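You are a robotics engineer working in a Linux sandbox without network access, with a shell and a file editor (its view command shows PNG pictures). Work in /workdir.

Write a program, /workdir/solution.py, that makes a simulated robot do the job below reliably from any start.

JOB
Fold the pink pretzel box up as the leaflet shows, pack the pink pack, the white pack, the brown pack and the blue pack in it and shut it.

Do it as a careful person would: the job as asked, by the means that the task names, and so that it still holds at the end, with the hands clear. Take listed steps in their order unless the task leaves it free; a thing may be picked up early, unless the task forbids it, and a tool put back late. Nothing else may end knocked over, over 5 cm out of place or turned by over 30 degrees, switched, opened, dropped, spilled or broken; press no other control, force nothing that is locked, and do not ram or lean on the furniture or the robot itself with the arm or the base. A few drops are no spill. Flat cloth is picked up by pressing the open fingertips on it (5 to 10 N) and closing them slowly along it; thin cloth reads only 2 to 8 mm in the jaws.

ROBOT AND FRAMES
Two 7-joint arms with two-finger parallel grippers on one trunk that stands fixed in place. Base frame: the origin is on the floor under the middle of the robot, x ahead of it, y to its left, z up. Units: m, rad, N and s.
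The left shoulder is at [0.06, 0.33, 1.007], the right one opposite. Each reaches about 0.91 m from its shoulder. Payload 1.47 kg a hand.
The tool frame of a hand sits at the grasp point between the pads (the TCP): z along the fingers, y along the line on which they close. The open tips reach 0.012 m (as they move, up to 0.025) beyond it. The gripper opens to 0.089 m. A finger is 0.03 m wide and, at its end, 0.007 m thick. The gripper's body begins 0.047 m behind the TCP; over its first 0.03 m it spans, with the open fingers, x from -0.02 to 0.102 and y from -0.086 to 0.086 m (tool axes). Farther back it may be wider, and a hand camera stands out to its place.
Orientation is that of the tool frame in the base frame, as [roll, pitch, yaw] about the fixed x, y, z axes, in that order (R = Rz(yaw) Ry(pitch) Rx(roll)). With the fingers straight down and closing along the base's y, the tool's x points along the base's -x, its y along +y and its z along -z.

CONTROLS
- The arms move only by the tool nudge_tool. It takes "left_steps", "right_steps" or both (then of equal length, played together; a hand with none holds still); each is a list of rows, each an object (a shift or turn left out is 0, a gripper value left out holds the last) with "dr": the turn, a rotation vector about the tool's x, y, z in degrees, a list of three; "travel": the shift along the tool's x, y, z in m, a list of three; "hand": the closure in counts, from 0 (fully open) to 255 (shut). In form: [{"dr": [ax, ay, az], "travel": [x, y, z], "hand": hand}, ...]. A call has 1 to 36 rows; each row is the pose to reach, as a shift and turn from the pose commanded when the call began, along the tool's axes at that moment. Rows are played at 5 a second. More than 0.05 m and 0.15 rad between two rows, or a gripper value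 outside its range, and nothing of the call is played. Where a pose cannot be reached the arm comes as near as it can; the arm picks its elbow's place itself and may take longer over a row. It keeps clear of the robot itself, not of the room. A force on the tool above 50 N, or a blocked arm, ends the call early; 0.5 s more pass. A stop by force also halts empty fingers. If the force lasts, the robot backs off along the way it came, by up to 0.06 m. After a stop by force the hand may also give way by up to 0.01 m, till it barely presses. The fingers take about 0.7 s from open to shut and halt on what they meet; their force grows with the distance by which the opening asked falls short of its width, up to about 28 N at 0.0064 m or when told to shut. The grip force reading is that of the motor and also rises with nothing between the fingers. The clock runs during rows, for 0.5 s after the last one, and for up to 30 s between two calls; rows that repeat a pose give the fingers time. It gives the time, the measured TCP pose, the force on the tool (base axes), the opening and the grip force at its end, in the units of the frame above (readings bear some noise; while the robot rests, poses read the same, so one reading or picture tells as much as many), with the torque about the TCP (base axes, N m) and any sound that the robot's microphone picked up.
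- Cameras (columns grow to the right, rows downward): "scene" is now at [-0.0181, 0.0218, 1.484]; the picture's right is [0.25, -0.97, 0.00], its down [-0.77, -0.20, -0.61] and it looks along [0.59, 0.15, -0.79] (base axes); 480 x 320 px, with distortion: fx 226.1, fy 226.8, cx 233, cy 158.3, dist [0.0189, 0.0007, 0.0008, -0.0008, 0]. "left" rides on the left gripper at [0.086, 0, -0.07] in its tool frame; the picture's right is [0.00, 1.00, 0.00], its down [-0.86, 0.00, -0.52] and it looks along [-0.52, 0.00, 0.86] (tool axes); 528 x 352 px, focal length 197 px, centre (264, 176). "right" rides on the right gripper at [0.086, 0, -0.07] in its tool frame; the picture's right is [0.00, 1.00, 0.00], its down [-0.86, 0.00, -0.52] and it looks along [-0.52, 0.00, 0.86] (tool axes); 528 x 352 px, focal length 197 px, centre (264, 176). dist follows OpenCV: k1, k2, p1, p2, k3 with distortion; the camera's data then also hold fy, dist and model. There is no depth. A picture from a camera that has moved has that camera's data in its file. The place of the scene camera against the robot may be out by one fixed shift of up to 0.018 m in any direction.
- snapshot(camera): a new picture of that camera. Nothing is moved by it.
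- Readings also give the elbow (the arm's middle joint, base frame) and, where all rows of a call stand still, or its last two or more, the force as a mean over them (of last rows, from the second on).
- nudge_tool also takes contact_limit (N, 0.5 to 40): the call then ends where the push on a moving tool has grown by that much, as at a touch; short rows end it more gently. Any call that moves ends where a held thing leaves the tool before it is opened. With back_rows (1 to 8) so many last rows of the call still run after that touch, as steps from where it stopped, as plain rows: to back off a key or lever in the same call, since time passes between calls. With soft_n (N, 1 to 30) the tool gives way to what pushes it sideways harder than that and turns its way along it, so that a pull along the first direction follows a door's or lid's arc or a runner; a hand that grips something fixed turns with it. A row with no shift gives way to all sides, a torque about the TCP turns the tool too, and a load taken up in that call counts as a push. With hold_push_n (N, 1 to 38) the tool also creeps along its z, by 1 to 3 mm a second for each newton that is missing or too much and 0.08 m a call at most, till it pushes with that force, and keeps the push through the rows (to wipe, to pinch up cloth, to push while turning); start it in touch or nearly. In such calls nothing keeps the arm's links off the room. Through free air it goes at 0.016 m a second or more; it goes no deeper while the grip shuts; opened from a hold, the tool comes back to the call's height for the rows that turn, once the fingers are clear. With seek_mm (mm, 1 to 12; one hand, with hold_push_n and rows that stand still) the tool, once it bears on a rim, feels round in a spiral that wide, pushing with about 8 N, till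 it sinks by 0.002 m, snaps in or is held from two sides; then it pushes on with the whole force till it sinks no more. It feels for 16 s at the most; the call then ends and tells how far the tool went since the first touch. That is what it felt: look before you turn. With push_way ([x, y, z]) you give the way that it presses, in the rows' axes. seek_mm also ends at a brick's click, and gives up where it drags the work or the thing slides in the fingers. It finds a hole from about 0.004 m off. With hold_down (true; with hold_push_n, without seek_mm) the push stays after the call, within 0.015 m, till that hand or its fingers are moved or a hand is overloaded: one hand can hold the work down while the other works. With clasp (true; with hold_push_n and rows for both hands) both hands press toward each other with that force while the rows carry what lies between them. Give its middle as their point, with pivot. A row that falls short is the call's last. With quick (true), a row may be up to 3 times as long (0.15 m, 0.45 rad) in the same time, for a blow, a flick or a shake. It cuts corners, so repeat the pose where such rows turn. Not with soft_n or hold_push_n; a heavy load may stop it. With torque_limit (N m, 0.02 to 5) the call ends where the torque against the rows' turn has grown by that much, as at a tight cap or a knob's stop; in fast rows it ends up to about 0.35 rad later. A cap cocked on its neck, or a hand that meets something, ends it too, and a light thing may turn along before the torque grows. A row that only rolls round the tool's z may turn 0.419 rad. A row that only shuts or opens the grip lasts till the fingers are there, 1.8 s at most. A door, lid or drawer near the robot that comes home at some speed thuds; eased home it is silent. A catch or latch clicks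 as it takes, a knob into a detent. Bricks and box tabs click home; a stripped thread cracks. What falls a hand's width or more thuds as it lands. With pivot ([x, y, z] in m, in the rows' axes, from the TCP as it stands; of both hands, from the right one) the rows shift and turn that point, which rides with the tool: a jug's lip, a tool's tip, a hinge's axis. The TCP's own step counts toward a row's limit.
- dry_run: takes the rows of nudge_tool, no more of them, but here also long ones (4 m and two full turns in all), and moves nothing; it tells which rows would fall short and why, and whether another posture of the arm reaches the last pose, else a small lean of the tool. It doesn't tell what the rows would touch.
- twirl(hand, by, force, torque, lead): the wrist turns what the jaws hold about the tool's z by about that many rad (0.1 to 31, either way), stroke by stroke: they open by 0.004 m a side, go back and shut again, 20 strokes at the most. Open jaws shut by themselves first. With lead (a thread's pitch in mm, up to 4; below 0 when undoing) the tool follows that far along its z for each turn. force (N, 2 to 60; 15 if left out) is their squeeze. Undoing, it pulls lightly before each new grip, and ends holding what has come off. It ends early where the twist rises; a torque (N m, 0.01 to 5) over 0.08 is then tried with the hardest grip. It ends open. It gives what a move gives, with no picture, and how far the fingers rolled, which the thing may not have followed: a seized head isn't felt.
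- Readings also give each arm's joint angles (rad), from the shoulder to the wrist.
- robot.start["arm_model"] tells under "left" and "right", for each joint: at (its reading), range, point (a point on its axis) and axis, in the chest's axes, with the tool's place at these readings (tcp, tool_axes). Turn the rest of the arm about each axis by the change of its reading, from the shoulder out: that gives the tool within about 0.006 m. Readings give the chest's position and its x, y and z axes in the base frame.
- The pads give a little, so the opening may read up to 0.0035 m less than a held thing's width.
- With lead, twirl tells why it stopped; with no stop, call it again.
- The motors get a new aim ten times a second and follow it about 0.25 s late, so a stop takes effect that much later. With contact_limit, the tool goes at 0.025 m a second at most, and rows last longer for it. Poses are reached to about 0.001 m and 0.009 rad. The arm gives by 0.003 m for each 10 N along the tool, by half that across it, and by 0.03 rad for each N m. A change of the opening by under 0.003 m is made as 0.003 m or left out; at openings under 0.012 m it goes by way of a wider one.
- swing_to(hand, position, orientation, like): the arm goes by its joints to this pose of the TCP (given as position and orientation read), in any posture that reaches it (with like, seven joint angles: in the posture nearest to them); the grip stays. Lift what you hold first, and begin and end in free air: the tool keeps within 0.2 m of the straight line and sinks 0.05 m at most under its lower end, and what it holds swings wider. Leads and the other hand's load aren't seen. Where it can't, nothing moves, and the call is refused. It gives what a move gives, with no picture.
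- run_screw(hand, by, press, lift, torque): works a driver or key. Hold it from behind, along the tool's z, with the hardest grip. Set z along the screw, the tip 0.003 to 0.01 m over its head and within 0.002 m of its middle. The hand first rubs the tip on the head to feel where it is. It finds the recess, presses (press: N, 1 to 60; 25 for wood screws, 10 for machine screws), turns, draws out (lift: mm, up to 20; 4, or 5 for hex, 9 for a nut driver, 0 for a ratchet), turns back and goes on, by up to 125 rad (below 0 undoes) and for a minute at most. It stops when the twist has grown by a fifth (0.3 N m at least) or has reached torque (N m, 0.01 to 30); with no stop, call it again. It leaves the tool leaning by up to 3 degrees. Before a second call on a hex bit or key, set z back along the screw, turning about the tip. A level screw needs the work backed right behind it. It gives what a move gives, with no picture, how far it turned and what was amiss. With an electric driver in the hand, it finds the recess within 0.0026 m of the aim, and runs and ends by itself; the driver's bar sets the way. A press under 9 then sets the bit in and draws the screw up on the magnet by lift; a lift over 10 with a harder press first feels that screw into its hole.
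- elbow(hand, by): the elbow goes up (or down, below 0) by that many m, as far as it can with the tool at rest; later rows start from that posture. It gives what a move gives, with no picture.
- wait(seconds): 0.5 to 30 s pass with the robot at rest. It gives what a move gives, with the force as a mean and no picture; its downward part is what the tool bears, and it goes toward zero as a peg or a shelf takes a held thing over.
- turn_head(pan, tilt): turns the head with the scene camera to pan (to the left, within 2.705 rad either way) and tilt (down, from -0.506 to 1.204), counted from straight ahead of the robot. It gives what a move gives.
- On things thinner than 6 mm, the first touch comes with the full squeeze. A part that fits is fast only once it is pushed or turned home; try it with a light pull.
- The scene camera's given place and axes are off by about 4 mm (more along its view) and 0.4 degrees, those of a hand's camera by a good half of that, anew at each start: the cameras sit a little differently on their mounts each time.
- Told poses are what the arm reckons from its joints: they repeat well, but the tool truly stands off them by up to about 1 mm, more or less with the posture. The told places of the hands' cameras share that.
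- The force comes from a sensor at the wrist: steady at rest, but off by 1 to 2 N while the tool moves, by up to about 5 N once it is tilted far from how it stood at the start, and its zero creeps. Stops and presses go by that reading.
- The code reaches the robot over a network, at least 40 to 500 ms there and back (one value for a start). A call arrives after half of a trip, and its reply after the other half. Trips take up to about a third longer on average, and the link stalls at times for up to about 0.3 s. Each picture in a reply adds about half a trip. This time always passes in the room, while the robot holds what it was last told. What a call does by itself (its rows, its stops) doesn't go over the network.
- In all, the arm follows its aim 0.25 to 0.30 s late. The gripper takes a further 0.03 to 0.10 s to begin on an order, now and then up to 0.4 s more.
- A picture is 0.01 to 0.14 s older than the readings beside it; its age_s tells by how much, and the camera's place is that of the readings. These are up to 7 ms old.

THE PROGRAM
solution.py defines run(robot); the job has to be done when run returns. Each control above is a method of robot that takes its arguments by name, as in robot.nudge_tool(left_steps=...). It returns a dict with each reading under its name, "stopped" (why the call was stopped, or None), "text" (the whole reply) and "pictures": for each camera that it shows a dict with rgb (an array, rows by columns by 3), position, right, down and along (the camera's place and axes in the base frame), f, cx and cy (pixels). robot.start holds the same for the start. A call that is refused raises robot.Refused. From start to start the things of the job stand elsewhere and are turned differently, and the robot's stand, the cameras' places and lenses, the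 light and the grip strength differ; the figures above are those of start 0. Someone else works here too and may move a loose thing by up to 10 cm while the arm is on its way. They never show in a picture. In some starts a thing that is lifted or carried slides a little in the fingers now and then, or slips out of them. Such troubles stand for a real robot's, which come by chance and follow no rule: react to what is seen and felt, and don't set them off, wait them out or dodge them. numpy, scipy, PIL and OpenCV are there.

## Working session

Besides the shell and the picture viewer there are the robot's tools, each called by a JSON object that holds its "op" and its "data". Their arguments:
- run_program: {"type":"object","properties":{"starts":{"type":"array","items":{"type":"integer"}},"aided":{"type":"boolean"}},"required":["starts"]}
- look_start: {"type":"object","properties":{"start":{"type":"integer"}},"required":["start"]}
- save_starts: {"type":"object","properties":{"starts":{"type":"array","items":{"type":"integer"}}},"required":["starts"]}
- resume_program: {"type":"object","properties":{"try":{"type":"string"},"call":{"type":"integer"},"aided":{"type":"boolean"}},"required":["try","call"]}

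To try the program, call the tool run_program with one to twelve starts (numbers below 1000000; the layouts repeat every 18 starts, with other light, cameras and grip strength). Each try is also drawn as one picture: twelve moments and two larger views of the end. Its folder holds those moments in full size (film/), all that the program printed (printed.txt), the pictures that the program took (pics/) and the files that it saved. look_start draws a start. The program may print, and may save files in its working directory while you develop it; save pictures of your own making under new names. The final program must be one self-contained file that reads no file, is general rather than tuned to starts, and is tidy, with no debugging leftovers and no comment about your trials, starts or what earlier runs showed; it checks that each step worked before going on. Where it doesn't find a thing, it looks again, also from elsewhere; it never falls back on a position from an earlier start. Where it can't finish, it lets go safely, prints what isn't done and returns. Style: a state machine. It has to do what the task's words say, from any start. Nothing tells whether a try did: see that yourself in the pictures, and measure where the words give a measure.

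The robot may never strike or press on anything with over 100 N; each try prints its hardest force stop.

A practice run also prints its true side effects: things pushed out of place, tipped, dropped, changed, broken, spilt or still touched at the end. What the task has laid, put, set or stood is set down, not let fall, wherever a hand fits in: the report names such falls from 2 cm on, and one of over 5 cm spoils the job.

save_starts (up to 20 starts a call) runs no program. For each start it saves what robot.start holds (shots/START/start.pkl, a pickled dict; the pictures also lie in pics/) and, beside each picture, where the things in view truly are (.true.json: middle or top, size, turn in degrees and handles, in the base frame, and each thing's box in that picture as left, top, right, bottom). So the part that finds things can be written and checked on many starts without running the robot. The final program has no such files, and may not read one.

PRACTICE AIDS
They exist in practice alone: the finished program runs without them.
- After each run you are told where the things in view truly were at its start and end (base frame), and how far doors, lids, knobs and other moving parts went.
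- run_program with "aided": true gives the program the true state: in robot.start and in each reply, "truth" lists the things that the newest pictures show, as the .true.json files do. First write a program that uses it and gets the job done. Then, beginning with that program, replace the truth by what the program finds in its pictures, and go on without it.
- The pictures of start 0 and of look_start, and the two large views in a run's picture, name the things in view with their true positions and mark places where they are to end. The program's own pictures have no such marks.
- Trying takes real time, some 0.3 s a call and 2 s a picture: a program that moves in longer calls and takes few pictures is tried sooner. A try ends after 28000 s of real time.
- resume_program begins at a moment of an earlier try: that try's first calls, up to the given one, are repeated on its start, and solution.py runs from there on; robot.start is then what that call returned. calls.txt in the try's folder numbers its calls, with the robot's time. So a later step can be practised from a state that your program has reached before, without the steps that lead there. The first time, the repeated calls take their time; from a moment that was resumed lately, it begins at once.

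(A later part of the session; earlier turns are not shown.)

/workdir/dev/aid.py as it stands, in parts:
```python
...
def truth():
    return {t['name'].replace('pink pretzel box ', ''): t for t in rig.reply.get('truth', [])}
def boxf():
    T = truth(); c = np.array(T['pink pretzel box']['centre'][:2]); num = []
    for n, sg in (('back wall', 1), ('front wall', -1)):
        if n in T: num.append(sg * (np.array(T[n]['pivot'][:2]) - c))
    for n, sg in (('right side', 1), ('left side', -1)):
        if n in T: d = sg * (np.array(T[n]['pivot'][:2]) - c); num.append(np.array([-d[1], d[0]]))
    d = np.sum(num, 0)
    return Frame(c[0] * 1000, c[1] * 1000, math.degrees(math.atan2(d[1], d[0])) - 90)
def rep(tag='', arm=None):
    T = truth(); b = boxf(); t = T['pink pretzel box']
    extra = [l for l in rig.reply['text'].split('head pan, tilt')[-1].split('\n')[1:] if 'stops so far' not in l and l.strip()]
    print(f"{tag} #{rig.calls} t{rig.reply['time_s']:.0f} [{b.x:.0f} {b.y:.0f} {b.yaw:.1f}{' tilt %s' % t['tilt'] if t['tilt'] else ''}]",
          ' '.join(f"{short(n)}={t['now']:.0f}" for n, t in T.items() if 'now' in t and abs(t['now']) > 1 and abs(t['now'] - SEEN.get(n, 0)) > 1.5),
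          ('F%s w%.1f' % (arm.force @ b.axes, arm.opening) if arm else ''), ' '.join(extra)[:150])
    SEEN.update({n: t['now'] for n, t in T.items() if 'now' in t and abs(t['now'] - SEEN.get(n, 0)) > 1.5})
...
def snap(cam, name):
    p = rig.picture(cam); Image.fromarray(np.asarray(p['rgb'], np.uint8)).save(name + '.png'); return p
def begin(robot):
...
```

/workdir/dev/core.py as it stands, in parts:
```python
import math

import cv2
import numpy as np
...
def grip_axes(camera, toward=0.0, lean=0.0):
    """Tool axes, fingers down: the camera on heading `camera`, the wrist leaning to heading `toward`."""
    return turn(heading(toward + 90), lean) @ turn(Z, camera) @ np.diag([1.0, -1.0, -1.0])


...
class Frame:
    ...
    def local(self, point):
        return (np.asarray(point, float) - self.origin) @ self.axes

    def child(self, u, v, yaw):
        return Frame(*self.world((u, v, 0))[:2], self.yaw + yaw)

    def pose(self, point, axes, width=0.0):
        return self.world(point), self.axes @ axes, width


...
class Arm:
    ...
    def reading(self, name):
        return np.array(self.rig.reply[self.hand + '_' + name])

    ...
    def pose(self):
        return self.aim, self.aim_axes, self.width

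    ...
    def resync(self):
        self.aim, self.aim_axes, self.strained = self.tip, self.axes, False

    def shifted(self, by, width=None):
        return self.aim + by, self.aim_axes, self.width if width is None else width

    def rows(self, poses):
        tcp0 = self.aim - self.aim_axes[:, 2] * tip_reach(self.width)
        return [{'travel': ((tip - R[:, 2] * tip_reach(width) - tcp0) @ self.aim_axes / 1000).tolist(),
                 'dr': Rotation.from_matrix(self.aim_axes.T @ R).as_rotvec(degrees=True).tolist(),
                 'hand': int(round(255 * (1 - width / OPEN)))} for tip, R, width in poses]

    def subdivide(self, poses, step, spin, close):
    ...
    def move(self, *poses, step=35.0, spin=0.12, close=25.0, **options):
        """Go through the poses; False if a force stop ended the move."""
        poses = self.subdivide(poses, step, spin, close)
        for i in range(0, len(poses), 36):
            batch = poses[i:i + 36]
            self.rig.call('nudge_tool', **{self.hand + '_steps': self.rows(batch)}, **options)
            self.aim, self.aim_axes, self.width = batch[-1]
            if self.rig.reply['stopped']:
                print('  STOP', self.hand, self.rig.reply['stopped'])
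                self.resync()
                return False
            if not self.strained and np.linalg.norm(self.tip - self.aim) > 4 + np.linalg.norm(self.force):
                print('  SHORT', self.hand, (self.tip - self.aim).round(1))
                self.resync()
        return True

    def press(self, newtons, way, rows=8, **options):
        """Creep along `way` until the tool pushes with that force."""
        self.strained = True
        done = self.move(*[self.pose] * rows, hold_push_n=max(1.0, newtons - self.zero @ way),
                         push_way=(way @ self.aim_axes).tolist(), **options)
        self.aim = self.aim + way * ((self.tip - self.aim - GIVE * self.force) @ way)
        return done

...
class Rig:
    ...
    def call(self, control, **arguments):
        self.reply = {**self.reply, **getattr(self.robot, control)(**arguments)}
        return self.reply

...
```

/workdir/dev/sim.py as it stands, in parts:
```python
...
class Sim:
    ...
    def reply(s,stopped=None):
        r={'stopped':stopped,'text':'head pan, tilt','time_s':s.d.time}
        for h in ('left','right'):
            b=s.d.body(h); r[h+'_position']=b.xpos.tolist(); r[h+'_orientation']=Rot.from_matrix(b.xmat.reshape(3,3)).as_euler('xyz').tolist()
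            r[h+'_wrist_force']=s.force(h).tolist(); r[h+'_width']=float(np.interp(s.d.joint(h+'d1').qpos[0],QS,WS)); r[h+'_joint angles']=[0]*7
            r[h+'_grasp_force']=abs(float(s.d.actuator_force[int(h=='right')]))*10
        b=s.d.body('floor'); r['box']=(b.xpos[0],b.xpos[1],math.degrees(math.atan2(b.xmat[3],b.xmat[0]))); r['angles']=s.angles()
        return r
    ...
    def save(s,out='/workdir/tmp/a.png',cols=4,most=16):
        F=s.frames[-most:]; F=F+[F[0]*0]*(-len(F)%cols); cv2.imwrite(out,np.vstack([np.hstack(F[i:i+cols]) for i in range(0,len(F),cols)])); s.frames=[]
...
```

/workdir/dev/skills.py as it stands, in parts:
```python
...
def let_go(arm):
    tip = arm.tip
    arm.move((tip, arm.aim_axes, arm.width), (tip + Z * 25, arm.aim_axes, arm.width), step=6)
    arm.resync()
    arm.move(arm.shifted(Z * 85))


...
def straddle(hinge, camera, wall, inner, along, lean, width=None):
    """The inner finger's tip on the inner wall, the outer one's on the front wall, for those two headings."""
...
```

```bash
cd /workdir && cat dev/skills.py && cat dev/aid.py && cat dev/t2.py && cat dev/mk.sh
```

```text
PAD = 15.2


def hold(arm, box, u, v, toward, lean=30.0, camera=0.0, newtons=28):
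    """Pin the card to the table with the shut fingers."""
    R = grip_axes(camera, toward, lean)
    over = lambda z: box.pose((u, v, z + 3), R)
    arm.swing(over(110))
    arm.move(over(22))
    arm.tare()
    arm.move(over(5), step=6)
    for push in (newtons / 2, newtons):
        arm.press(push, -Z)
        arm.move(arm.shifted(arm.force * (0.7, 0.7, 0) * newtons / push))
    arm.press(newtons, -Z, rows=4, hold_down=True)


def let_go(arm):
    tip = arm.tip
    arm.move((tip, arm.aim_axes, arm.width), (tip + Z * 25, arm.aim_axes, arm.width), step=6)
    arm.resync()
    arm.move(arm.shifted(Z * 85))


def against_panel(length, degrees):
    """Where the upright finger's corner stands (out from the hinge, up) when it holds a panel at that angle."""
    cos, sin = math.cos(math.radians(degrees)), math.sin(math.radians(degrees))
    if degrees <= 90:
        overlap = np.interp(degrees, (0, 30, 50, 70, 90), (0, 0, 2, 7, 14))
        return np.array([length * cos + 0.8 * sin, length * sin - overlap])
    return np.array([(length - 14) * cos + 0.8 * sin, (length - 14) * sin + 0.8 - 0.8 * cos])


def outer_pad(hinge, camera, r, z, lean=4.0, width=OPEN):
    """The pose that has the end of the outer finger's pad r out from the hinge and z above the table."""
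    return hinge.pose(np.array([r, 0, z]) - turn(Y, lean) @ X * width / 2, grip_axes(camera, 0, lean), width)


def meet_edge(arm, hinge, camera, length, overhang=False, push=6.0, lean=4.0, seat=True):
    """Press the outer finger's pad against the edge of a flat panel; gives how far the aim lies off that edge."""
    at = lambda r, z: outer_pad(hinge, camera, r, z, lean)
    arm.move(at(length + 7, 18))
    arm.tare()
    if overhang:
        arm.move(at(length + 7, -4), at(length + 3, -4), step=6)
    else:
        arm.move(at(length + 5, 6), at(length + 4, 2), step=6)
        arm.press(3.5, -Z)
    arm.press(push, hinge.axes @ -X, rows=10)
    if seat and not overhang:
        arm.press(14, -Z)
    off = lambda point: (point - at(length, 0)[0]) @ hinge.axes
    print('   seat', off(arm.tip), off(arm.aim), arm.force @ hinge.axes)
    return np.array([off(arm.aim)[0], off(arm.tip)[2]])


def fold_panel(arm, hinge, camera, length, last, overhang=False):
    """Carry the edge of a flat panel up by friction and push the panel over. `hinge` has x along the panel."""
    lean = 6 if overhang else 4
    at = lambda r, z: outer_pad(hinge, camera, r, z, lean)
    offset = meet_edge(arm, hinge, camera, length, overhang, lean=lean)
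    if not arm.move(*[at(*against_panel(length, a) + offset * np.interp(a, (45, 100), (1, 0)))
                      for a in np.r_[0:40:4.5, 44:last:8, last]]):
        raise RuntimeError('stopped')
    force = arm.force @ hinge.axes
    arm.move(*[at(*against_panel(length, a)) for a in np.arange(last, 85, -15)], at(14, length - 5), at(16, length + 25))
    arm.resync()
    return offset, force


def fold_ear(arm, box, su, sv, last=168):
    """Sweep an ear round its hinge into the box."""
    R = grip_axes(0)
    def at(degrees, lift=0.0):
        cos, sin = math.cos(math.radians(degrees)), math.sin(math.radians(degrees))
        u = 92 - 42 * sin + np.interp(degrees, (40, 85), (PAD, -PAD))
        z = np.interp(degrees, (20, 90, 150), (12, 30, 22))
        return box.pose((su * u, sv * (84.8 + 42 * cos + 13), z + lift), R)
    arm.move(at(-45, 75))
    arm.move(at(-45), step=20)
    arm.move(*[at(a) for a in np.linspace(-25, last, 22)], step=12)
    yield
    arm.move(at(135), at(120, 65), step=15)


def chain_end(lengths, angles):
    """Where the end of a row of panels lies, out from the first hinge and up."""
    total = np.radians(np.cumsum(angles))
    return np.array([np.dot(lengths, np.cos(total)), np.dot(lengths, np.sin(total))])


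def straddle(hinge, camera, wall, inner, along, lean, width=None):
    """The inner finger's tip on the inner wall, the outer one's on the front wall, for those two headings."""
    top = min(inner - wall - 12, 90)
    tip = chain_end((54, 4.7, along), (wall, top, inner - wall - top))
    tip += 0.8 * np.array([math.sin(math.radians(inner)), 1 - math.cos(math.radians(inner))])
    normal = np.array([math.sin(math.radians(wall)), -math.cos(math.radians(wall))])
    across = np.array([math.cos(math.radians(lean)), -math.sin(math.radians(lean))])
    if width is None:
        width = (0.8 - (tip - (0, 0.8)) @ normal) / (across @ normal)
    return outer_pad(hinge, camera, *(tip + across * width), lean, width)


def roll_front(arm, hinge, camera=90):
    at = lambda r, z, lean=4.0, width=OPEN: outer_pad(hinge, camera, r, z, lean, width)
    arm.move(at(130, 70, 20, 0), at(130, 25, 45, 0), step=20)
    arm.move(at(122, 11, 45, 0), at(90, 12, 45, 0), step=8)
    yield
    for state in ((20, 58, 30, 45, 0), (40, 85, 32, 45, 0), (65, 115, 32, 45, 30), (83, 140, 32, 45, 46), (89, 165, 33, 43), (90, 190, 35, 36), (90, 215, 36, 25), (90, 240, 36, 12), (90, 258, 36, 4), (90, 270, 36, 0)):
        arm.move(straddle(hinge, camera, *state), step=8, close=6)
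        yield
    arm.move(at(8, 18, 0, 22))
    yield
    arm.move(at(8, 90, 0, 22))
    yield


def raise_side(arm, box, su, v):
    """Push a side that has sagged outward upright again."""
    at = lambda u, z: box.pose((su * (u + PAD), v, z), grip_axes(0))
    arm.move(at(124, 85), at(124, 36), step=25)
    arm.move(at(86, 36), at(104, 40), step=10)
    arm.move(at(108, 85))


def hold_ears(arm, box, newtons=16):
    """Press on both back ears: that keeps the sides upright and the box in place."""
    at = lambda z: box.pose((0, 88, z), grip_axes(90), OPEN)
    arm.move(arm.shifted(0 * Z, OPEN))
    arm.swing(at(110))
    arm.move(at(72))
    arm.tare()
    arm.move(at(53), step=4)
    arm.press(newtons, -Z, rows=10)
    arm.move(arm.shifted(arm.force * (GIVE, GIVE, 0)))
    arm.press(newtons, -Z, rows=4, hold_down=True)
from PIL import Image
np.set_printoptions(suppress=True, precision=1)
def short(n): return ''.join(w[0] for w in n.split())
def truth():
    return {t['name'].replace('pink pretzel box ', ''): t for t in rig.reply.get('truth', [])}
def boxf():
    T = truth(); c = np.array(T['pink pretzel box']['centre'][:2]); num = []
    for n, sg in (('back wall', 1), ('front wall', -1)):
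        if n in T: num.append(sg * (np.array(T[n]['pivot'][:2]) - c))
    for n, sg in (('right side', 1), ('left side', -1)):
        if n in T: d = sg * (np.array(T[n]['pivot'][:2]) - c); num.append(np.array([-d[1], d[0]]))
    d = np.sum(num, 0)
    return Frame(c[0] * 1000, c[1] * 1000, math.degrees(math.atan2(d[1], d[0])) - 90)
def rep(tag='', arm=None):
    T = truth(); b = boxf(); t = T['pink pretzel box']
    extra = [l for l in rig.reply['text'].split('head pan, tilt')[-1].split('\n')[1:] if 'stops so far' not in l and l.strip()]
    print(f"{tag} #{rig.calls} t{rig.reply['time_s']:.0f} [{b.x:.0f} {b.y:.0f} {b.yaw:.1f}{' tilt %s' % t['tilt'] if t['tilt'] else ''}]",
          ' '.join(f"{short(n)}={t['now']:.0f}" for n, t in T.items() if 'now' in t and abs(t['now']) > 1 and abs(t['now'] - SEEN.get(n, 0)) > 1.5),
          ('F%s w%.1f' % (arm.force @ b.axes, arm.opening) if arm else ''), ' '.join(extra)[:150])
    SEEN.update({n: t['now'] for n, t in T.items() if 'now' in t and abs(t['now'] - SEEN.get(n, 0)) > 1.5})
SEEN = {}
def snap(cam, name):
    p = rig.picture(cam); Image.fromarray(np.asarray(p['rgb'], np.uint8)).save(name + '.png'); return p
def begin(robot):
    global rig, L, R
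    import pickle
    if 'arm_model' not in robot.start:
        robot.start['arm_model'] = ARM_MODEL
    rig = Rig(robot); L, R = rig.left, rig.right; rig.calls = 0
    call = rig.call
    def counted(*a, **k):
        rig.calls += 1; return call(*a, **k)
    rig.call = counted
    rig.picture('scene')
    return rig, L, R
ARM_MODEL = {'left': {'at': [0.70494, -0.13334, 0.01641, 1.85965, 0.00192, 1.41494, -2.4206], 'range': [[-3.05433, 3.05433], [-2.02458, 2.05949], [-3.05433, 3.05433], [-0.05236, 3.15905], [-3.05433, 3.05433], [-1.65806, 3.10669], [-3.05433, 3.05433]], 'point': [[0.06, 0.33, 0.0], [0.06, 0.33, 0.0], [0.0303, 0.3552, 0.2904], [0.0694, 0.3209, 0.2974], [0.3325, 0.0895, 0.3209], [0.3325, 0.0895, 0.3209], [0.3896, 0.0393, 0.224]], 'axis': [[0.0, 0.0, -1.0], [0.648, 0.7616, 0.0], [0.1013, -0.0862, -0.9911], [0.6603, 0.751, 0.0022], [-0.7422, 0.6521, 0.1548], [0.6601, 0.7512, 0.0002], [-0.0005, 0.0002, 1.0]], 'slides': [False, False, False, False, False, False, False], 'tcp': [0.3897, 0.0393, 0.0742], 'tool_axes': [[-1.0, 0.0, -0.0005], [0.0, 1.0, -0.0002], [0.0005, -0.0002, -1.0]]}, 'right': {'at': [1.27357, -0.78959, -0.71192, 2.19894, -0.48276, 1.59104, -2.42618], 'range': [[-3.05433, 3.05433], [-2.02458, 2.05949], [-3.05433, 3.05433], [-0.05236, 3.15905], [-3.05433, 3.05433], [-1.65806, 3.10669], [-3.05433, 3.05433]], 'point': [[0.06, -0.33, 0.0], [0.06, -0.33, 0.0], [-0.0009, -0.5289, 0.2063], [0.04, -0.5122, 0.2345], [0.3208, -0.3154, 0.3104], [0.3208, -0.3154, 0.3104], [0.3782, -0.2655, 0.2135]], 'axis': [[0.0, 0.0, 1.0], [-0.9561, 0.2929, 0.0], [-0.208, -0.6789, 0.7041], [-0.5891, 0.6616, 0.4639], [0.754, 0.6565, 0.0212], [-0.6567, 0.7542, -0.0002], [0.0009, 0.0005, -1.0]], 'slides': [False, False, False, False, False, False, False], 'tcp': [0.3784,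 -0.2654, 0.0637], 'tool_axes': [[-1.0, -0.001, -0.0009], [-0.001, 1.0, 0.0005], [0.0009, 0.0005, -1.0]]}}
def trace(frame):
    """print tip and force in that frame after each move"""
    move = getattr(Arm, 'plain', Arm.move); Arm.plain = move
    def traced(self, *a, **k):
        out = move(self, *a, **k)
        if frame: print('    ', self.hand[0], frame.local(self.tip), 'F', self.force @ frame.axes, rig.reply['stopped'] or '', ' '.join(f"{short(n)}={t['now']:.0f}" for n, t in truth().items() if 'now' in t and abs(t['now'] - SEEN.get(n, 0)) > 1))
        return out
    Arm.move = traced
def run(robot):
    rig,L,R=begin(robot)
    B=boxf(); rep('start')
    H=boxf().child(0,-87.1,-90)
    for _ in roll_front(R,H):
        rep('roll',R)
        if rig.reply['stopped'] or np.linalg.norm(R.force)>25: break
    snap('right','a'); snap('left','b'); rep('end')
#!/bin/bash
cd /workdir; cat dev/core.py dev/skills.py dev/aid.py "$@" > solution.py; python3 -c "import ast;ast.parse(open('solution.py').read())"
```

```bash
cd /workdir && tail -15 runs/028_start7/calls.txt | cut -c1-250 && cat runs/028_start7/printed.txt | tail -20 && ls runs/028_start7 runs/028_start7/pics && sed -n '/^def run/,$p' runs/024_start7/solution.py && sed -n '/^def run/,$p' runs/025_start7/solution.py && sed -n '/^def run/,$p' runs/027_start7/solution.py
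```

```text
106 182.0 s nudge_tool
107 183.3 s nudge_tool
108 183.4 s snapshot
109 186.3 s nudge_tool
110 188.5 s nudge_tool
111 190.2 s nudge_tool
112 191.8 s nudge_tool
113 193.4 s nudge_tool
114 194.8 s nudge_tool
115 196.0 s nudge_tool
116 197.1 s nudge_tool
117 198.1 s nudge_tool
118 199.5 s nudge_tool
119 199.6 s snapshot
120 199.8 s snapshot
start #1 t183 [458 57 5.7] rbe=84 lbe=85 rs=92 ls=92 iw=4 wt=28 rfe=84  
roll #3 t188 [458 57 5.7] iw=6 wt=35 lfe=82 F[-0.1 -0.5  0.4] w0.0 
roll #4 t190 [458 57 5.7 tilt 4] iw=10 wt=49 bw=4 rbe=87 lbe=88 fw=10 F[-0.2 -0.8 -0.6] w0.0 
roll #5 t192 [458 57 5.9 tilt 5] iw=11 wt=56 bw=6 lbe=90 rbe=89 fw=25 lfe=84 ls=89 rs=90 F[-0.6 -1.7 -0.3] w0.0 
roll #6 t193 [458 57 5.7 tilt 4] wt=48 iw=10 bw=4 fw=63 rfe=89 lfe=89 ls=92 rs=92 F[ 0.5 -1.1  0.2] w30.4 
roll #7 t195 [458 57 5.7 tilt 2] wt=46 fw=86 F[-0.4 -0.8  0.6] w46.1 
roll #8 t196 [458 57 5.7 tilt 1] wt=64 iw=13 fw=90 bw=1 F[-0.4 -1.1  1.3] w49.1 
roll #9 t197 [458 57 5.9] wt=76 iw=23 lbe=86 rbe=85 F[ 0.6 -0.2  1.8] w49.1 
roll #10 t198 [458 57 5.9] wt=78 iw=46 F[-0.8  0.6  1.4] w39.2 
  STOP right stopped in row 3 (right hand): the held thing left the tool; the commanded pose is now the measured one
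roll #11 t200 [458 57 5.9] iw=70 F[0.3 1.2 0.4] w26.8 stopped in row 3 (right hand): the held thing left the tool; the commanded pose is now the measured one
end #13 t200 [458 57 5.9]   
runs/028_start7:
a.png
b.png
calls.txt
film
film.png
pics
printed.txt
solution.py

runs/028_start7/pics:
137_scene.json
137_scene.png
149_right.json
149_right.png
150_left.json
150_left.png
def run(robot):
    rig,L,R=begin(robot)
    B=boxf(); rep('start'); A=lambda n: truth()[n]['now']
    L.move(L.shifted(0*Z,OPEN)); R.move(R.shifted(0*Z,0))
    L.swing((np.array([500,350,980.]),grip_axes(0),OPEN))
    hold(R,B,0,-45,270,35); rep('hold',R)
    for su,yaw in ((1,0),(-1,180)):
        B=boxf(); H=B.child(su*83.5,40,yaw)
        L.swing(outer_pad(H,90-yaw,62,85))
        print(fold_panel(L,H,90-yaw,54,149,overhang=su<0)); rep('fold')
    B=boxf()
    L.move(L.shifted(Z*20,0)); L.swing(B.pose((-120,130,100),grip_axes(0)))
    for su in (-1,1):
        for _ in fold_ear(L,B,su,1): rep('in',L)
        rep('ear')
    L.move(L.shifted(Z*60))
    snap('left','a')
    let_go(R); R.swing(B.pose((0,-200,150),grip_axes(0))); rep('free')
    B=boxf(); hold(L,B,0,45,90,30); rep('hold',L); B=boxf()
    for su in (-1,1):
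        for _ in fold_ear(R,B,su,-1): rep('in',R)
        rep('ear')
    R.move(R.shifted(Z*60,OPEN))
    snap('right','b'); snap('scene','c'); rep('state')
    H=boxf().child(25,-87.1,-90); names=['front wall','wall top','inner wall']
    at=lambda r,z: outer_pad(H,90,r,z)
    R.swing(at(118,90)); off=meet_edge(R,H,90,112); print(off)
    for a in np.linspace(3,39,13):
        R.move(at(*chain_end((54,4.7,53.2),(.8*a,a,a))+off))
        r,_,z=H.local(R.tip)+turn(Y,4)@X*OPEN/2; f=R.force@H.axes; a=[A(n) for n in names]
        e=chain_end([54,4.7,53.2],a)+(0,.8); t=math.radians(sum(a)); d=np.array([r,z])-e
        print(f"[{'/'.join('%.0f'%x for x in a)}: {d[0]:.1f} {d[1]:.1f} F{f[0]:.1f},{f[2]:.1f}]",end='')
        if np.linalg.norm(f)<1: break
    R.move(R.shifted(H.axes@np.array([25,0,5]))); R.move(at(125,90)); print(' set',[A(n) for n in names])
def run(robot):
    rig,L,R=begin(robot)
    B=boxf(); rep('start'); A=lambda n: truth()[n]['now']
    H=boxf().child(25,-87.1,-90); names=['front wall','wall top','inner wall']
    at=lambda r,z: outer_pad(H,90,r,z)
    R.swing(at(118,90))
    for k in range(3):
        off=meet_edge(R,H,90,112,seat=False,push=7)
        for a in np.linspace(4,40,10):
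            R.move(at(*chain_end((54,4.7,53.2),(.8*a,a,a))+off))
            r,_,z=H.local(R.tip)+R.axes[:,1]@H.axes*np.sign(R.axes[:,1]@H.axes[:,0])*OPEN/2; f=R.force@H.axes; a=[A(n) for n in names]
            e=chain_end([54,4.7,53.2],a)+(0,.8); t=math.radians(sum(a)); d=np.array([r,z])-e
            print(f"[{'/'.join('%.0f'%x for x in a)}: {d[0]:.1f} {d[1]:.1f} F{f[0]:.1f},{f[2]:.1f}]",end='')
            if np.linalg.norm(f)<1: break
        R.move(R.shifted(H.axes@np.array([25,0,5]))); R.move(at(125,90)); R.resync(); print(' set',[A(n) for n in names])
        if A('wall top')>12: break
    rep('end')
def run(robot):
    rig,L,R=begin(robot)
    B=boxf(); rep('start')
    L.aim=L.aim-Z*15
    R.move(R.shifted(Z*20,0)); R.swing(B.pose((140,-40,110),grip_axes(0)))
    for su in (1,-1): raise_side(R,B,su,-40); rep('side')
    R.swing(outer_pad(B.child(0,-87.1,-90),90,125,110,4,0))
    let_go(L); B=boxf(); hold_ears(L,B); rep('ears',L); print(B.local(L.tip))
    H=boxf().child(0,-87.1,-90)
    for _ in roll_front(R,H):
        rep('roll',R)
        if rig.reply['stopped'] or np.linalg.norm(R.force)>25: break
    snap('right','a'); rep('end')
```

```bash
cd /workdir && cat shots/7/pics/000_scene.true.json 2>/dev/null | head -c 5000; ls shots/7 shots/7/pics
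```

```text
{"time_s": 0.0, "things": [{"name": "pink pretzel box", "centre": [0.465, 0.055, 0.741], "size": [0.167, 0.174, 0.002], "yaw": 6.0, "tilt": 0, "foot_top_z": [0.74, 0.742], "box": [178, 151, 223, 191]}, {"name": "pink pack", "centre": [0.476, -0.217, 0.75], "size": [0.052, 0.074, 0.021], "yaw": -96.0, "tilt": 0, "foot_top_z": [0.74, 0.761], "box": [253, 151, 267, 166]}, {"name": "pink pretzel box inside", "top": [0.465, 0.056, 0.742], "size": [0.141, 0.141], "yaw": 6.0}, {"name": "white pack", "centre": [0.384, -0.176, 0.75], "size": [0.052, 0.074, 0.021], "yaw": 12.0, "tilt": 0, "foot_top_z": [0.74, 0.761], "box": [245, 169, 266, 186]}, {"name": "brown pack", "centre": [0.593, -0.194, 0.75], "size": [0.052, 0.074, 0.021], "yaw": 177.0, "tilt": 0, "foot_top_z": [0.74, 0.761], "box": [241, 134, 258, 146]}, {"name": "blue pack", "centre": [0.692, -0.148, 0.75], "size": [0.052, 0.074, 0.021], "yaw": -115.0, "tilt": 0, "foot_top_z": [0.74, 0.761], "box": [230, 119, 244, 133]}, {"name": "pink pretzel box left side", "centre": [0.355, 0.044, 0.741], "moves": "turns", "axis": [-0.1, 1.0, 0.0], "pivot": [0.382, 0.047, 0.741], "now": -0.0, "shut_open": [90.0, 0.0], "box": [182, 182, 227, 203]}, {"name": "pink pretzel box left front ear", "centre": [0.366, -0.069, 0.741], "handles": [[0.379, -0.091, 0.741]], "moves": "turns", "axis": [-1.0, -0.1, 0.0], "pivot": [0.363, -0.04, 0.741], "now": 0.0, "shut_open": [90.0, 0.0], "box": [223, 179, 239, 192]}, {"name": "pink pretzel box left back ear", "centre": [0.344, 0.157, 0.741], "handles": [[0.353, 0.18, 0.741]], "moves": "turns", "axis": [1.0, 0.1, 0.0], "pivot": [0.346, 0.128, 0.741], "now": 0.0, "shut_open": [90.0, 0.0], "box": [167, 192, 184, 206]}, {"name": "pink pretzel box front wall", "centre": [0.476, -0.059, 0.741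], "moves": "turns", "axis": [-1.0, -0.1, 0.0], "pivot": [0.473, -0.032, 0.741], "now": -0.0, "shut_open": [90.0, 0.0], "box": [216, 149, 236, 182]}, {"name": "pink pretzel box back wall", "centre": [0.454, 0.168, 0.741], "moves": "turns", "axis": [1.0, 0.1, 0.0], "pivot": [0.456, 0.141, 0.741], "now": -0.0, "shut_open": [90.0, 0.0], "box": [166, 159, 182, 194]}, {"name": "pink pretzel box wall top", "centre": [0.479, -0.088, 0.741], "moves": "turns", "axis": [-1.0, -0.1, 0.0], "pivot": [0.478, -0.086, 0.741], "now": -0.0, "shut_open": [90.0, 0.0], "box": [227, 149, 237, 179]}, {"name": "pink pretzel box inner wall", "centre": [0.481, -0.117, 0.741], "handles": [[0.483, -0.136, 0.741]], "moves": "turns", "axis": [-1.0, -0.1, 0.0], "pivot": [0.479, -0.09, 0.741], "now": -0.0, "shut_open": [90.0, 0.0], "box": [228, 148, 248, 178]}, {"name": "pink pretzel box right side", "centre": [0.575, 0.065, 0.741], "moves": "turns", "axis": [0.1, -1.0, 0.0], "pivot": [0.548, 0.063, 0.741], "now": 0.0, "shut_open": [90.0, 0.0], "box": [177, 143, 215, 158]}, {"name": "pink pretzel box right front ear", "centre": [0.586, -0.048, 0.741], "handles": [[0.584, -0.071, 0.741]], "moves": "turns", "axis": [-1.0, -0.1, 0.0], "pivot": [0.583, -0.019, 0.741], "now": -0.0, "shut_open": [90.0, 0.0], "box": [213, 141, 227, 151]}, {"name": "pink pretzel box right back ear", "centre": [0.564, 0.178, 0.741], "handles": [[0.557, 0.2, 0.741]], "moves": "turns", "axis": [1.0, 0.1, 0.0], "pivot": [0.567, 0.15, 0.741], "now": 0.0, "shut_open": [90.0, 0.0], "box": [165, 150, 179, 161]}]}shots/7:
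pics
start.pkl

shots/7/pics:
000_left.json
000_left.png
000_left.true.json
000_right.json
000_right.png
000_right.true.json
000_scene.json
000_scene.png
000_scene.true.json
```

```bash
cd /workdir && python3 - <<'E'
s=open('dev/core.py').read()
old=s[s.index("        poses = self.subdivide(poses, step, spin, close)\n"):s.index("    def press(")]
new='''        poses = self.subdivide(poses, step, spin, close)
        while poses:
            batch = poses[:36]
            stopped = self.rig.call('nudge_tool', **{self.hand + '_steps': self.rows(batch)}, **options)['stopped']
            row = re.search(r'row (\\d+)', stopped or '')
            played = int(row.group(1)) if row else len(batch)
            self.aim, self.aim_axes, self.width = batch[played - 1]
            if stopped:
                print('  STOP', self.hand, stopped[:70])
                self.resync()
                if 'left the tool' not in stopped:
                    return False
                played = min(played, max(len(poses) - 1, 1))
            elif not self.strained and np.linalg.norm(self.tip - self.aim) > 4 + np.linalg.norm(self.force):
                print('  SHORT', self.hand, (self.tip - self.aim).round(1))
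                self.resync()
            poses = poses[played:]
        return True

'''
s=s.replace(old,new).replace("import math\n","import math\nimport re\n",1)
open('dev/core.py','w').write(s)
E
cat > dev/t2.py <<'E'
def run(robot):
    rig,L,R=begin(robot)
    B=boxf(); rep('start')
    H=boxf().child(0,-87.1,-90)
    for state in ((90, 250, 36, 8), (90, 260, 36, 3), (90, 266, 36, 0), (90, 270, 36, 0)):
        R.move(straddle(H, 90, *state), step=8, close=6); rep('roll',R)
    print(H.local(R.tip))
    R.move(R.shifted(0*Z,3)); rep('pinch',R); print(R.reading('grasp_force'))
    R.move(R.shifted(0*Z,26)); rep('open',R)
    R.move(R.shifted(Z*70)); rep('up',R)
    L.aim=L.aim-Z*10
    let_go(L); rep('free')
    snap('right','a'); snap('left','b'); snap('scene','c'); rep('end')
    print([ (n,t['now']) for n,t in truth().items() if 'now' in t])
E
dev/mk.sh dev/t2.py
```

```text
(no output)
```

{"op": "resume_program", "data": {"try": "028_start7", "call": 118, "aided": true}}

```text
start 7: the program crashed; ended at 208 s after 9 calls; force stops 0; side effects: wb box right back ear is still touched; wb box left back ear is still touched; picture: runs/029_start7/film.png
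truly, at the start (base frame, m): pink pretzel box middle [0.465, 0.055, 0.741], turned 6.0 degrees; pink pack middle [0.476, -0.217, 0.75], turned -96.0 degrees; pink pretzel box inside top [0.465, 0.056, 0.742], turned 6.0 degrees; white pack middle [0.384, -0.176, 0.75], turned 12.0 degrees; brown pack middle [0.593, -0.194, 0.75], turned 177.0 degrees; blue pack middle [0.692, -0.148, 0.75], turned -115.0 degrees; pink pretzel box left side middle [0.355, 0.044, 0.741], turned to -0.0 degrees (shut 90.0, open 0.0); pink pretzel box left front ear middle [0.366, -0.069, 0.741], turned to 0.0 degrees (shut 90.0, open 0.0); pink pretzel box left back ear middle [0.344, 0.157, 0.741], turned to 0.0 degrees (shut 90.0, open 0.0); pink pretzel box front wall middle [0.476, -0.059, 0.741], turned to -0.0 degrees (shut 90.0, open 0.0); pink pretzel box back wall middle [0.454, 0.168, 0.741], turned to -0.0 degrees (shut 90.0, open 0.0); pink pretzel box wall top middle [0.479, -0.088, 0.741], turned to -0.0 degrees (shut 90.0, open 0.0); pink pretzel box inner wall middle [0.481, -0.117, 0.741], turned to -0.0 degrees (shut 90.0, open 0.0); pink pretzel box right side middle [0.575, 0.065, 0.741], turned to 0.0 degrees (shut 90.0, open 0.0); pink pretzel box right front ear middle [0.586, -0.048, 0.741], turned to -0.0 degrees (shut 90.0, open 0.0); pink pretzel box right back ear middle [0.564, 0.178, 0.741], turned to 0.0 degrees (shut 90.0, open 0.0)
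truly, at the end (base frame, m): pink pretzel box middle [0.458, 0.056, 0.743], turned 6.0 degrees; pink pack middle [0.473, -0.185, 0.75], turned -96.0 degrees; pink pretzel box inside top [0.458, 0.057, 0.744], turned 6.0 degrees; white pack middle [0.383, -0.176, 0.75], turned 13.0 degrees; brown pack middle [0.593, -0.194, 0.75], turned 177.0 degrees; blue pack middle [0.692, -0.148, 0.75], turned -115.0 degrees; pink pretzel box inner wall middle [0.468, -0.039, 0.805], turned to 54.4 degrees (shut 90.0, open 0.0); pink pretzel box back wall middle [0.447, 0.17, 0.741], turned to 1.2 degrees (shut 90.0, open 0.0); pink pretzel box left back ear middle [0.396, 0.138, 0.767], turned to 84.7 degrees (shut 90.0, open 0.0); pink pretzel box right back ear middle [0.503, 0.149, 0.767], turned to 84.1 degrees (shut 90.0, open 0.0); pink pretzel box wall top middle [0.47, -0.063, 0.79], turned to 44.9 degrees (shut 90.0, open 0.0); pink pretzel box front wall middle [0.469, -0.047, 0.766], turned to 51.0 degrees (shut 90.0, open 0.0); pink pretzel box right front ear middle [0.52, -0.023, 0.77], turned to 88.9 degrees (shut 90.0, open 0.0); pink pretzel box left front ear middle [0.414, -0.033, 0.77], turned to 88.9 degrees (shut 90.0, open 0.0); pink pretzel box left side middle [0.376, 0.048, 0.77], turned to 91.5 degrees (shut 90.0, open 0.0); pink pretzel box right side middle [0.541, 0.065, 0.77], turned to 91.4 degrees (shut 90.0, open 0.0)
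truly, parts that move: pink pretzel box left side turns from 90 (shut) to 0 (open) degrees: -0 at the start, -0 to 91.6 on the way, 91.5 at the end; pink pretzel box left front ear turns from 90 (shut) to 0 (open) degrees: 0 at the start, 0 to 89.7 on the way, 88.9 at the end; pink pretzel box left back ear turns from 90 (shut) to 0 (open) degrees: 0 at the start, 0 to 89.7 on the way, 84.7 at the end; pink pretzel box front wall turns from 90 (shut) to 0 (open) degrees: -0 at the start, -0 to 90.1 on the way, 51 at the end; pink pretzel box back wall turns from 90 (shut) to 0 (open) degrees: -0 at the start, -0 to 5.5 on the way, 1.2 at the end; pink pretzel box wall top turns from 90 (shut) to 0 (open) degrees: -0 at the start, -0 to 79.4 on the way, 44.9 at the end; pink pretzel box inner wall turns from 90 (shut) to 0 (open) degrees: -0 at the start, -0 to 98 on the way, 54.4 at the end; pink pretzel box right side turns from 90 (shut) to 0 (open) degrees: 0 at the start, 0 to 91.6 on the way, 91.4 at the end
start #1 t200 [458 57 5.9] wt=79 iw=70 fw=90 lfe=90 rfe=90 lbe=85 rbe=84 ls=92 rs=91  
roll #2 t201 [458 57 5.9] iw=81 F[0.4 1.4 0. ] w19.6 
roll #3 t202 [458 57 5.9] iw=91 F[-0.   0.9  0.2] w12.4 
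roll #4 t203 [458 57 5.9] iw=93 F[-0.4  4.2  1.5] w11.5 
roll #5 t204 [458 57 5.9] wt=77 iw=96 F[0.1 4.6 1.3] w10.8 
[-4.5 -0.2 19.8]
pinch #6 t205 [458 57 5.9] iw=98 F[0.  4.1 1.4] w10.1 
11.6
open #7 t206 [458 57 5.9] wt=71 iw=93 F[-0.5  0.9  0.7] w25.9 
up #8 t208 [458 56 5.9 tilt 1] iw=54 wt=45 fw=51 F[-0.1  0.   0.1] w25.9 
Traceback (most recent call last):
  File "solution.py", line 390, in run
    let_go(L); rep('free')
    ~~~~~~^^^
  File "solution.py", line 218, in let_go
    arm.move((tip, arm.aim_axes, arm.width), (tip + Z * 25, arm.aim_axes, arm.width), step=6)
    ~~~~~~~~^^^^^^^^^^^^^^^^^^^^^^^^^^^^^^^^^^^^^^^^^^^^^^^^^^^^^^^^^^^^^^^^^^^^^^^^^^^^^^^^^
  File "solution.py", line 153, in move
    stopped = self.rig.call('nudge_tool', **{self.hand + '_steps': self.rows(batch)}, **options)['stopped']
              ~~~~~~~~~~~~~^^^^^^^^^^^^^^^^^^^^^^^^^^^^^^^^^^^^^^^^^^^^^^^^^^^^^^^^^^^^^^^^^^^^^
  File "solution.py", line 366, in counted
    rig.calls += 1; return call(*a, **k)
                           ~~~~^^^^^^^^^
  File "solution.py", line 192, in call
    self.reply = {**self.reply, **getattr(self.robot, control)(**arguments)}
                                  ~~~~~~~~~~~~~~~~~~~~~~~~~~~~^^^^^^^^^^^^^
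Refused: -7 is not a number from 0 to 255
```

```bash
cd /workdir && sed -i "s/'hand': int(round(255 \* (1 - width \/ OPEN)))/'hand': int(round(255 * max(0.0, 1 - width \/ OPEN)))/" dev/core.py && grep -n "'hand'" dev/core.py && tail -12 runs/029_start7/calls.txt && cat > dev/t2.py <<'E'
def run(robot):
    rig,L,R=begin(robot)
    B=boxf(); rep('start')
    H=boxf().child(0,-87.1,-90)
    A=lambda: print('   ',[truth()[n]['now'] for n in ('front wall','wall top','inner wall')], H.local(R.tip), R.reading('grasp_force'), truth()['pink pretzel box']['centre'])
    at=lambda r,z,w: H.pose((r,0,z),grip_axes(90),w)
    R.move(at(-2.4,20,0)); rep('shut',R); A()
    rig.call('wait',seconds=1.5); rep('wait',R); A()
    snap('right','a'); snap('left','b')
    R.move(at(-4,20,20)); R.move(at(-4,6,20)); rep('low',R); A()
    R.move(at(-2.4,6,0)); rep('shut',R); A()
    rig.call('wait',seconds=1.5); rep('wait',R); A()
    R.move(at(-2.4,6,26)); rep('open',R); A()
    R.move(R.shifted(Z*80)); rep('up',R); A()
    snap('right','c')
E
dev/mk.sh dev/t2.py
```

```text
135:                 'hand': int(round(255 * max(0.0, 1 - width / OPEN)))} for tip, R, width in poses]
115 196.0 s nudge_tool
116 197.1 s nudge_tool
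117 198.1 s nudge_tool
118 199.5 s nudge_tool
119 199.6 s snapshot
120 201.1 s nudge_tool
121 202.1 s nudge_tool
122 202.9 s nudge_tool
123 204.2 s nudge_tool
124 205.0 s nudge_tool
125 206.4 s nudge_tool
126 208.2 s nudge_tool
```

{"op": "resume_program", "data": {"try": "029_start7", "call": 123, "aided": true}}

```text
start 7: the program ran to its end; ended at 216 s after 12 calls; force stops 0; side effects: wb box right back ear is still touched; wb box left back ear is still touched; picture: runs/030_start7/film.png
truly, at the start (base frame, m): pink pretzel box middle [0.465, 0.055, 0.741], turned 6.0 degrees; pink pack middle [0.476, -0.217, 0.75], turned -96.0 degrees; pink pretzel box inside top [0.465, 0.056, 0.742], turned 6.0 degrees; white pack middle [0.384, -0.176, 0.75], turned 12.0 degrees; brown pack middle [0.593, -0.194, 0.75], turned 177.0 degrees; blue pack middle [0.692, -0.148, 0.75], turned -115.0 degrees; pink pretzel box left side middle [0.355, 0.044, 0.741], turned to -0.0 degrees (shut 90.0, open 0.0); pink pretzel box left front ear middle [0.366, -0.069, 0.741], turned to 0.0 degrees (shut 90.0, open 0.0); pink pretzel box left back ear middle [0.344, 0.157, 0.741], turned to 0.0 degrees (shut 90.0, open 0.0); pink pretzel box front wall middle [0.476, -0.059, 0.741], turned to -0.0 degrees (shut 90.0, open 0.0); pink pretzel box back wall middle [0.454, 0.168, 0.741], turned to -0.0 degrees (shut 90.0, open 0.0); pink pretzel box wall top middle [0.479, -0.088, 0.741], turned to -0.0 degrees (shut 90.0, open 0.0); pink pretzel box inner wall middle [0.481, -0.117, 0.741], turned to -0.0 degrees (shut 90.0, open 0.0); pink pretzel box right side middle [0.575, 0.065, 0.741], turned to 0.0 degrees (shut 90.0, open 0.0); pink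 pretzel box right front ear middle [0.586, -0.048, 0.741], turned to -0.0 degrees (shut 90.0, open 0.0); pink pretzel box right back ear middle [0.564, 0.178, 0.741], turned to 0.0 degrees (shut 90.0, open 0.0)
truly, at the end (base frame, m): pink pretzel box middle [0.458, 0.056, 0.743], turned 6.0 degrees; pink pack middle [0.473, -0.185, 0.75], turned -96.0 degrees; pink pretzel box inside top [0.458, 0.057, 0.744], turned 6.0 degrees; white pack middle [0.383, -0.176, 0.75], turned 13.0 degrees; brown pack middle [0.593, -0.194, 0.75], turned 177.0 degrees; blue pack middle [0.692, -0.148, 0.75], turned -115.0 degrees; pink pretzel box inner wall middle [0.468, -0.038, 0.802], turned to 62.8 degrees (shut 90.0, open 0.0); pink pretzel box back wall middle [0.447, 0.169, 0.741], turned to 1.4 degrees (shut 90.0, open 0.0); pink pretzel box left back ear middle [0.396, 0.138, 0.767], turned to 84.5 degrees (shut 90.0, open 0.0); pink pretzel box right back ear middle [0.503, 0.149, 0.767], turned to 83.7 degrees (shut 90.0, open 0.0); pink pretzel box wall top middle [0.47, -0.063, 0.791], turned to 44.6 degrees (shut 90.0, open 0.0); pink pretzel box front wall middle [0.469, -0.047, 0.767], turned to 51.4 degrees (shut 90.0, open 0.0); pink pretzel box right front ear middle [0.52, -0.023, 0.771], turned to 88.9 degrees (shut 90.0, open 0.0); pink pretzel box left front ear middle [0.413, -0.034, 0.771], turned to 88.9 degrees (shut 90.0, open 0.0); pink pretzel box left side middle [0.376, 0.048, 0.77], turned to 91.4 degrees (shut 90.0, open 0.0); pink pretzel box right side middle [0.541, 0.065, 0.77], turned to 91.4 degrees (shut 90.0, open 0.0)
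truly, parts that move: pink pretzel box left side turns from 90 (shut) to 0 (open) degrees: -0 at the start, -0 to 91.5 on the way, 91.4 at the end; pink pretzel box left front ear turns from 90 (shut) to 0 (open) degrees: 0 at the start, 0 to 89.7 on the way, 88.9 at the end; pink pretzel box left back ear turns from 90 (shut) to 0 (open) degrees: 0 at the start, 0 to 84.9 on the way, 84.5 at the end; pink pretzel box front wall turns from 90 (shut) to 0 (open) degrees: -0 at the start, -0 to 90.1 on the way, 51.4 at the end; pink pretzel box back wall turns from 90 (shut) to 0 (open) degrees: -0 at the start, -0 to 1.4 on the way, 1.4 at the end; pink pretzel box wall top turns from 90 (shut) to 0 (open) degrees: -0 at the start, -0 to 79.4 on the way, 44.6 at the end; pink pretzel box inner wall turns from 90 (shut) to 0 (open) degrees: -0 at the start, -0 to 107.3 on the way, 62.8 at the end; pink pretzel box right side turns from 90 (shut) to 0 (open) degrees: 0 at the start, 0 to 91.5 on the way, 91.4 at the end
start #1 t204 [458 57 5.9] wt=77 iw=96 fw=90 rfe=90 lfe=90 lbe=85 rbe=84 rs=91 ls=92  
shut #2 t206 [458 57 5.7] wt=73 iw=107 F[0.7 4.6 1.2] w6.5 
    [89.8, 73.0, 107.3] [-2.3 -0.2 20.2] 13.6 [0.458, 0.057, 0.741]
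wait #3 t208 [458 57 5.7]  F[0.3 4.5 1.2] w6.5 
    [89.8, 73.0, 107.3] [-2.3 -0.2 20.2] 12.8 [0.458, 0.057, 0.741]
low #7 t210 [458 57 5.7] iw=101 F[-0.1  0.6  0.8] w20.0 
    [89.4, 73.1, 100.7] [-1.3 -0.4  5.4] 0.0 [0.458, 0.057, 0.741]
shut #8 t212 [458 57 5.9] iw=107 F[ 0.3  4.1 -0.1] w6.5 
    [89.8, 73.1, 107.2] [-2.3 -0.7  5.5] 21.8 [0.458, 0.057, 0.741]
wait #9 t214 [458 57 5.9]  F[-0.5  4.   0.2] w6.5 
    [89.8, 73.0, 107.3] [-2.2 -0.7  5.5] 21.6 [0.458, 0.057, 0.741]
open #10 t215 [458 57 5.9] iw=100 wt=71 F[0.3 0.9 0.3] w25.6 
    [89.3, 71.4, 100.1] [ 0.2 -0.5  4.9] 0.4 [0.458, 0.057, 0.741]
up #11 t216 [458 56 5.5 tilt 1] iw=63 wt=45 fw=51 F[-0.2 -0.3 -0.2] w25.6 
    [51.4, 44.6, 62.8] [ 0.3 -0.6 84.2] 0.0 [0.458, 0.056, 0.743]
```

```bash
cd /workdir && python3 -c "
from PIL import Image
ims=[Image.open(f'runs/030_start7/{n}.png') for n in 'abc']
W=Image.new('RGB',(1056,704))
W.paste(ims[0],(0,0));W.paste(ims[1],(528,0));W.paste(ims[2],(0,352));W.paste(ims[1].crop((132,120,396,296)).resize((528,352),Image.LANCZOS),(528,352));W.save('tmp/m.png')"; tail -13 runs/030_start7/calls.txt
```

```text
123 204.2 s nudge_tool
124 204.3 s snapshot
125 205.6 s nudge_tool
126 207.7 s wait
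127 207.8 s snapshot
128 207.9 s snapshot
129 209.4 s nudge_tool
130 210.2 s nudge_tool
131 211.5 s nudge_tool
132 213.5 s wait
133 215.1 s nudge_tool
134 216.3 s nudge_tool
135 216.4 s snapshot
```

View /workdir/tmp/m.png

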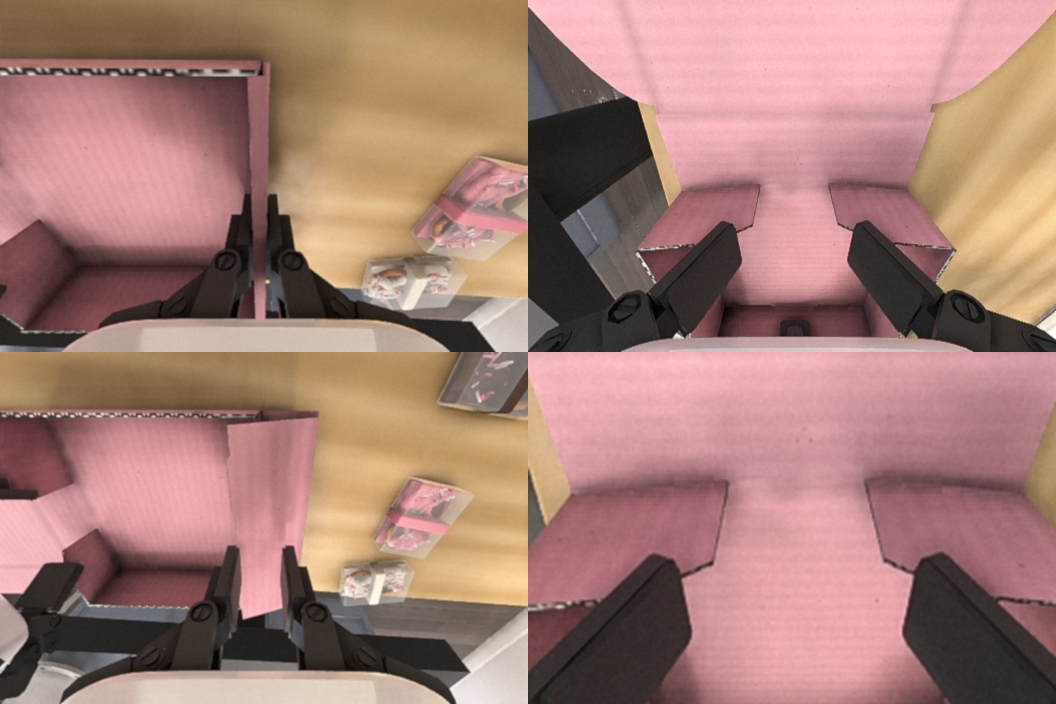

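```bash
cd /workdir && cat > dev/t2.py <<'E'
def run(robot):
    rig,L,R=begin(robot)
    B=boxf(); rep('start')
    H=boxf().child(0,-87.1,-90)
    A=lambda: print('   ',[truth()[n]['now'] for n in ('front wall','wall top','inner wall')], H.local(R.tip), R.reading('grasp_force'), truth()['pink pretzel box']['centre'])
    at=lambda r,z,w: H.pose((r,0,z),grip_axes(90),w)
    R.width=0; R.resync(); R.strained=True
    for z in (17,14,11,8):
        R.move(at(-2.4,z,0),step=3); rep('down',R); A()
    R.move(at(-2.4,14,26)); rep('open',R); A()
    R.move(R.shifted(Z*80)); rep('up',R); A()
    snap('right','c')
E
dev/mk.sh dev/t2.py
```

```text
(no output)
```

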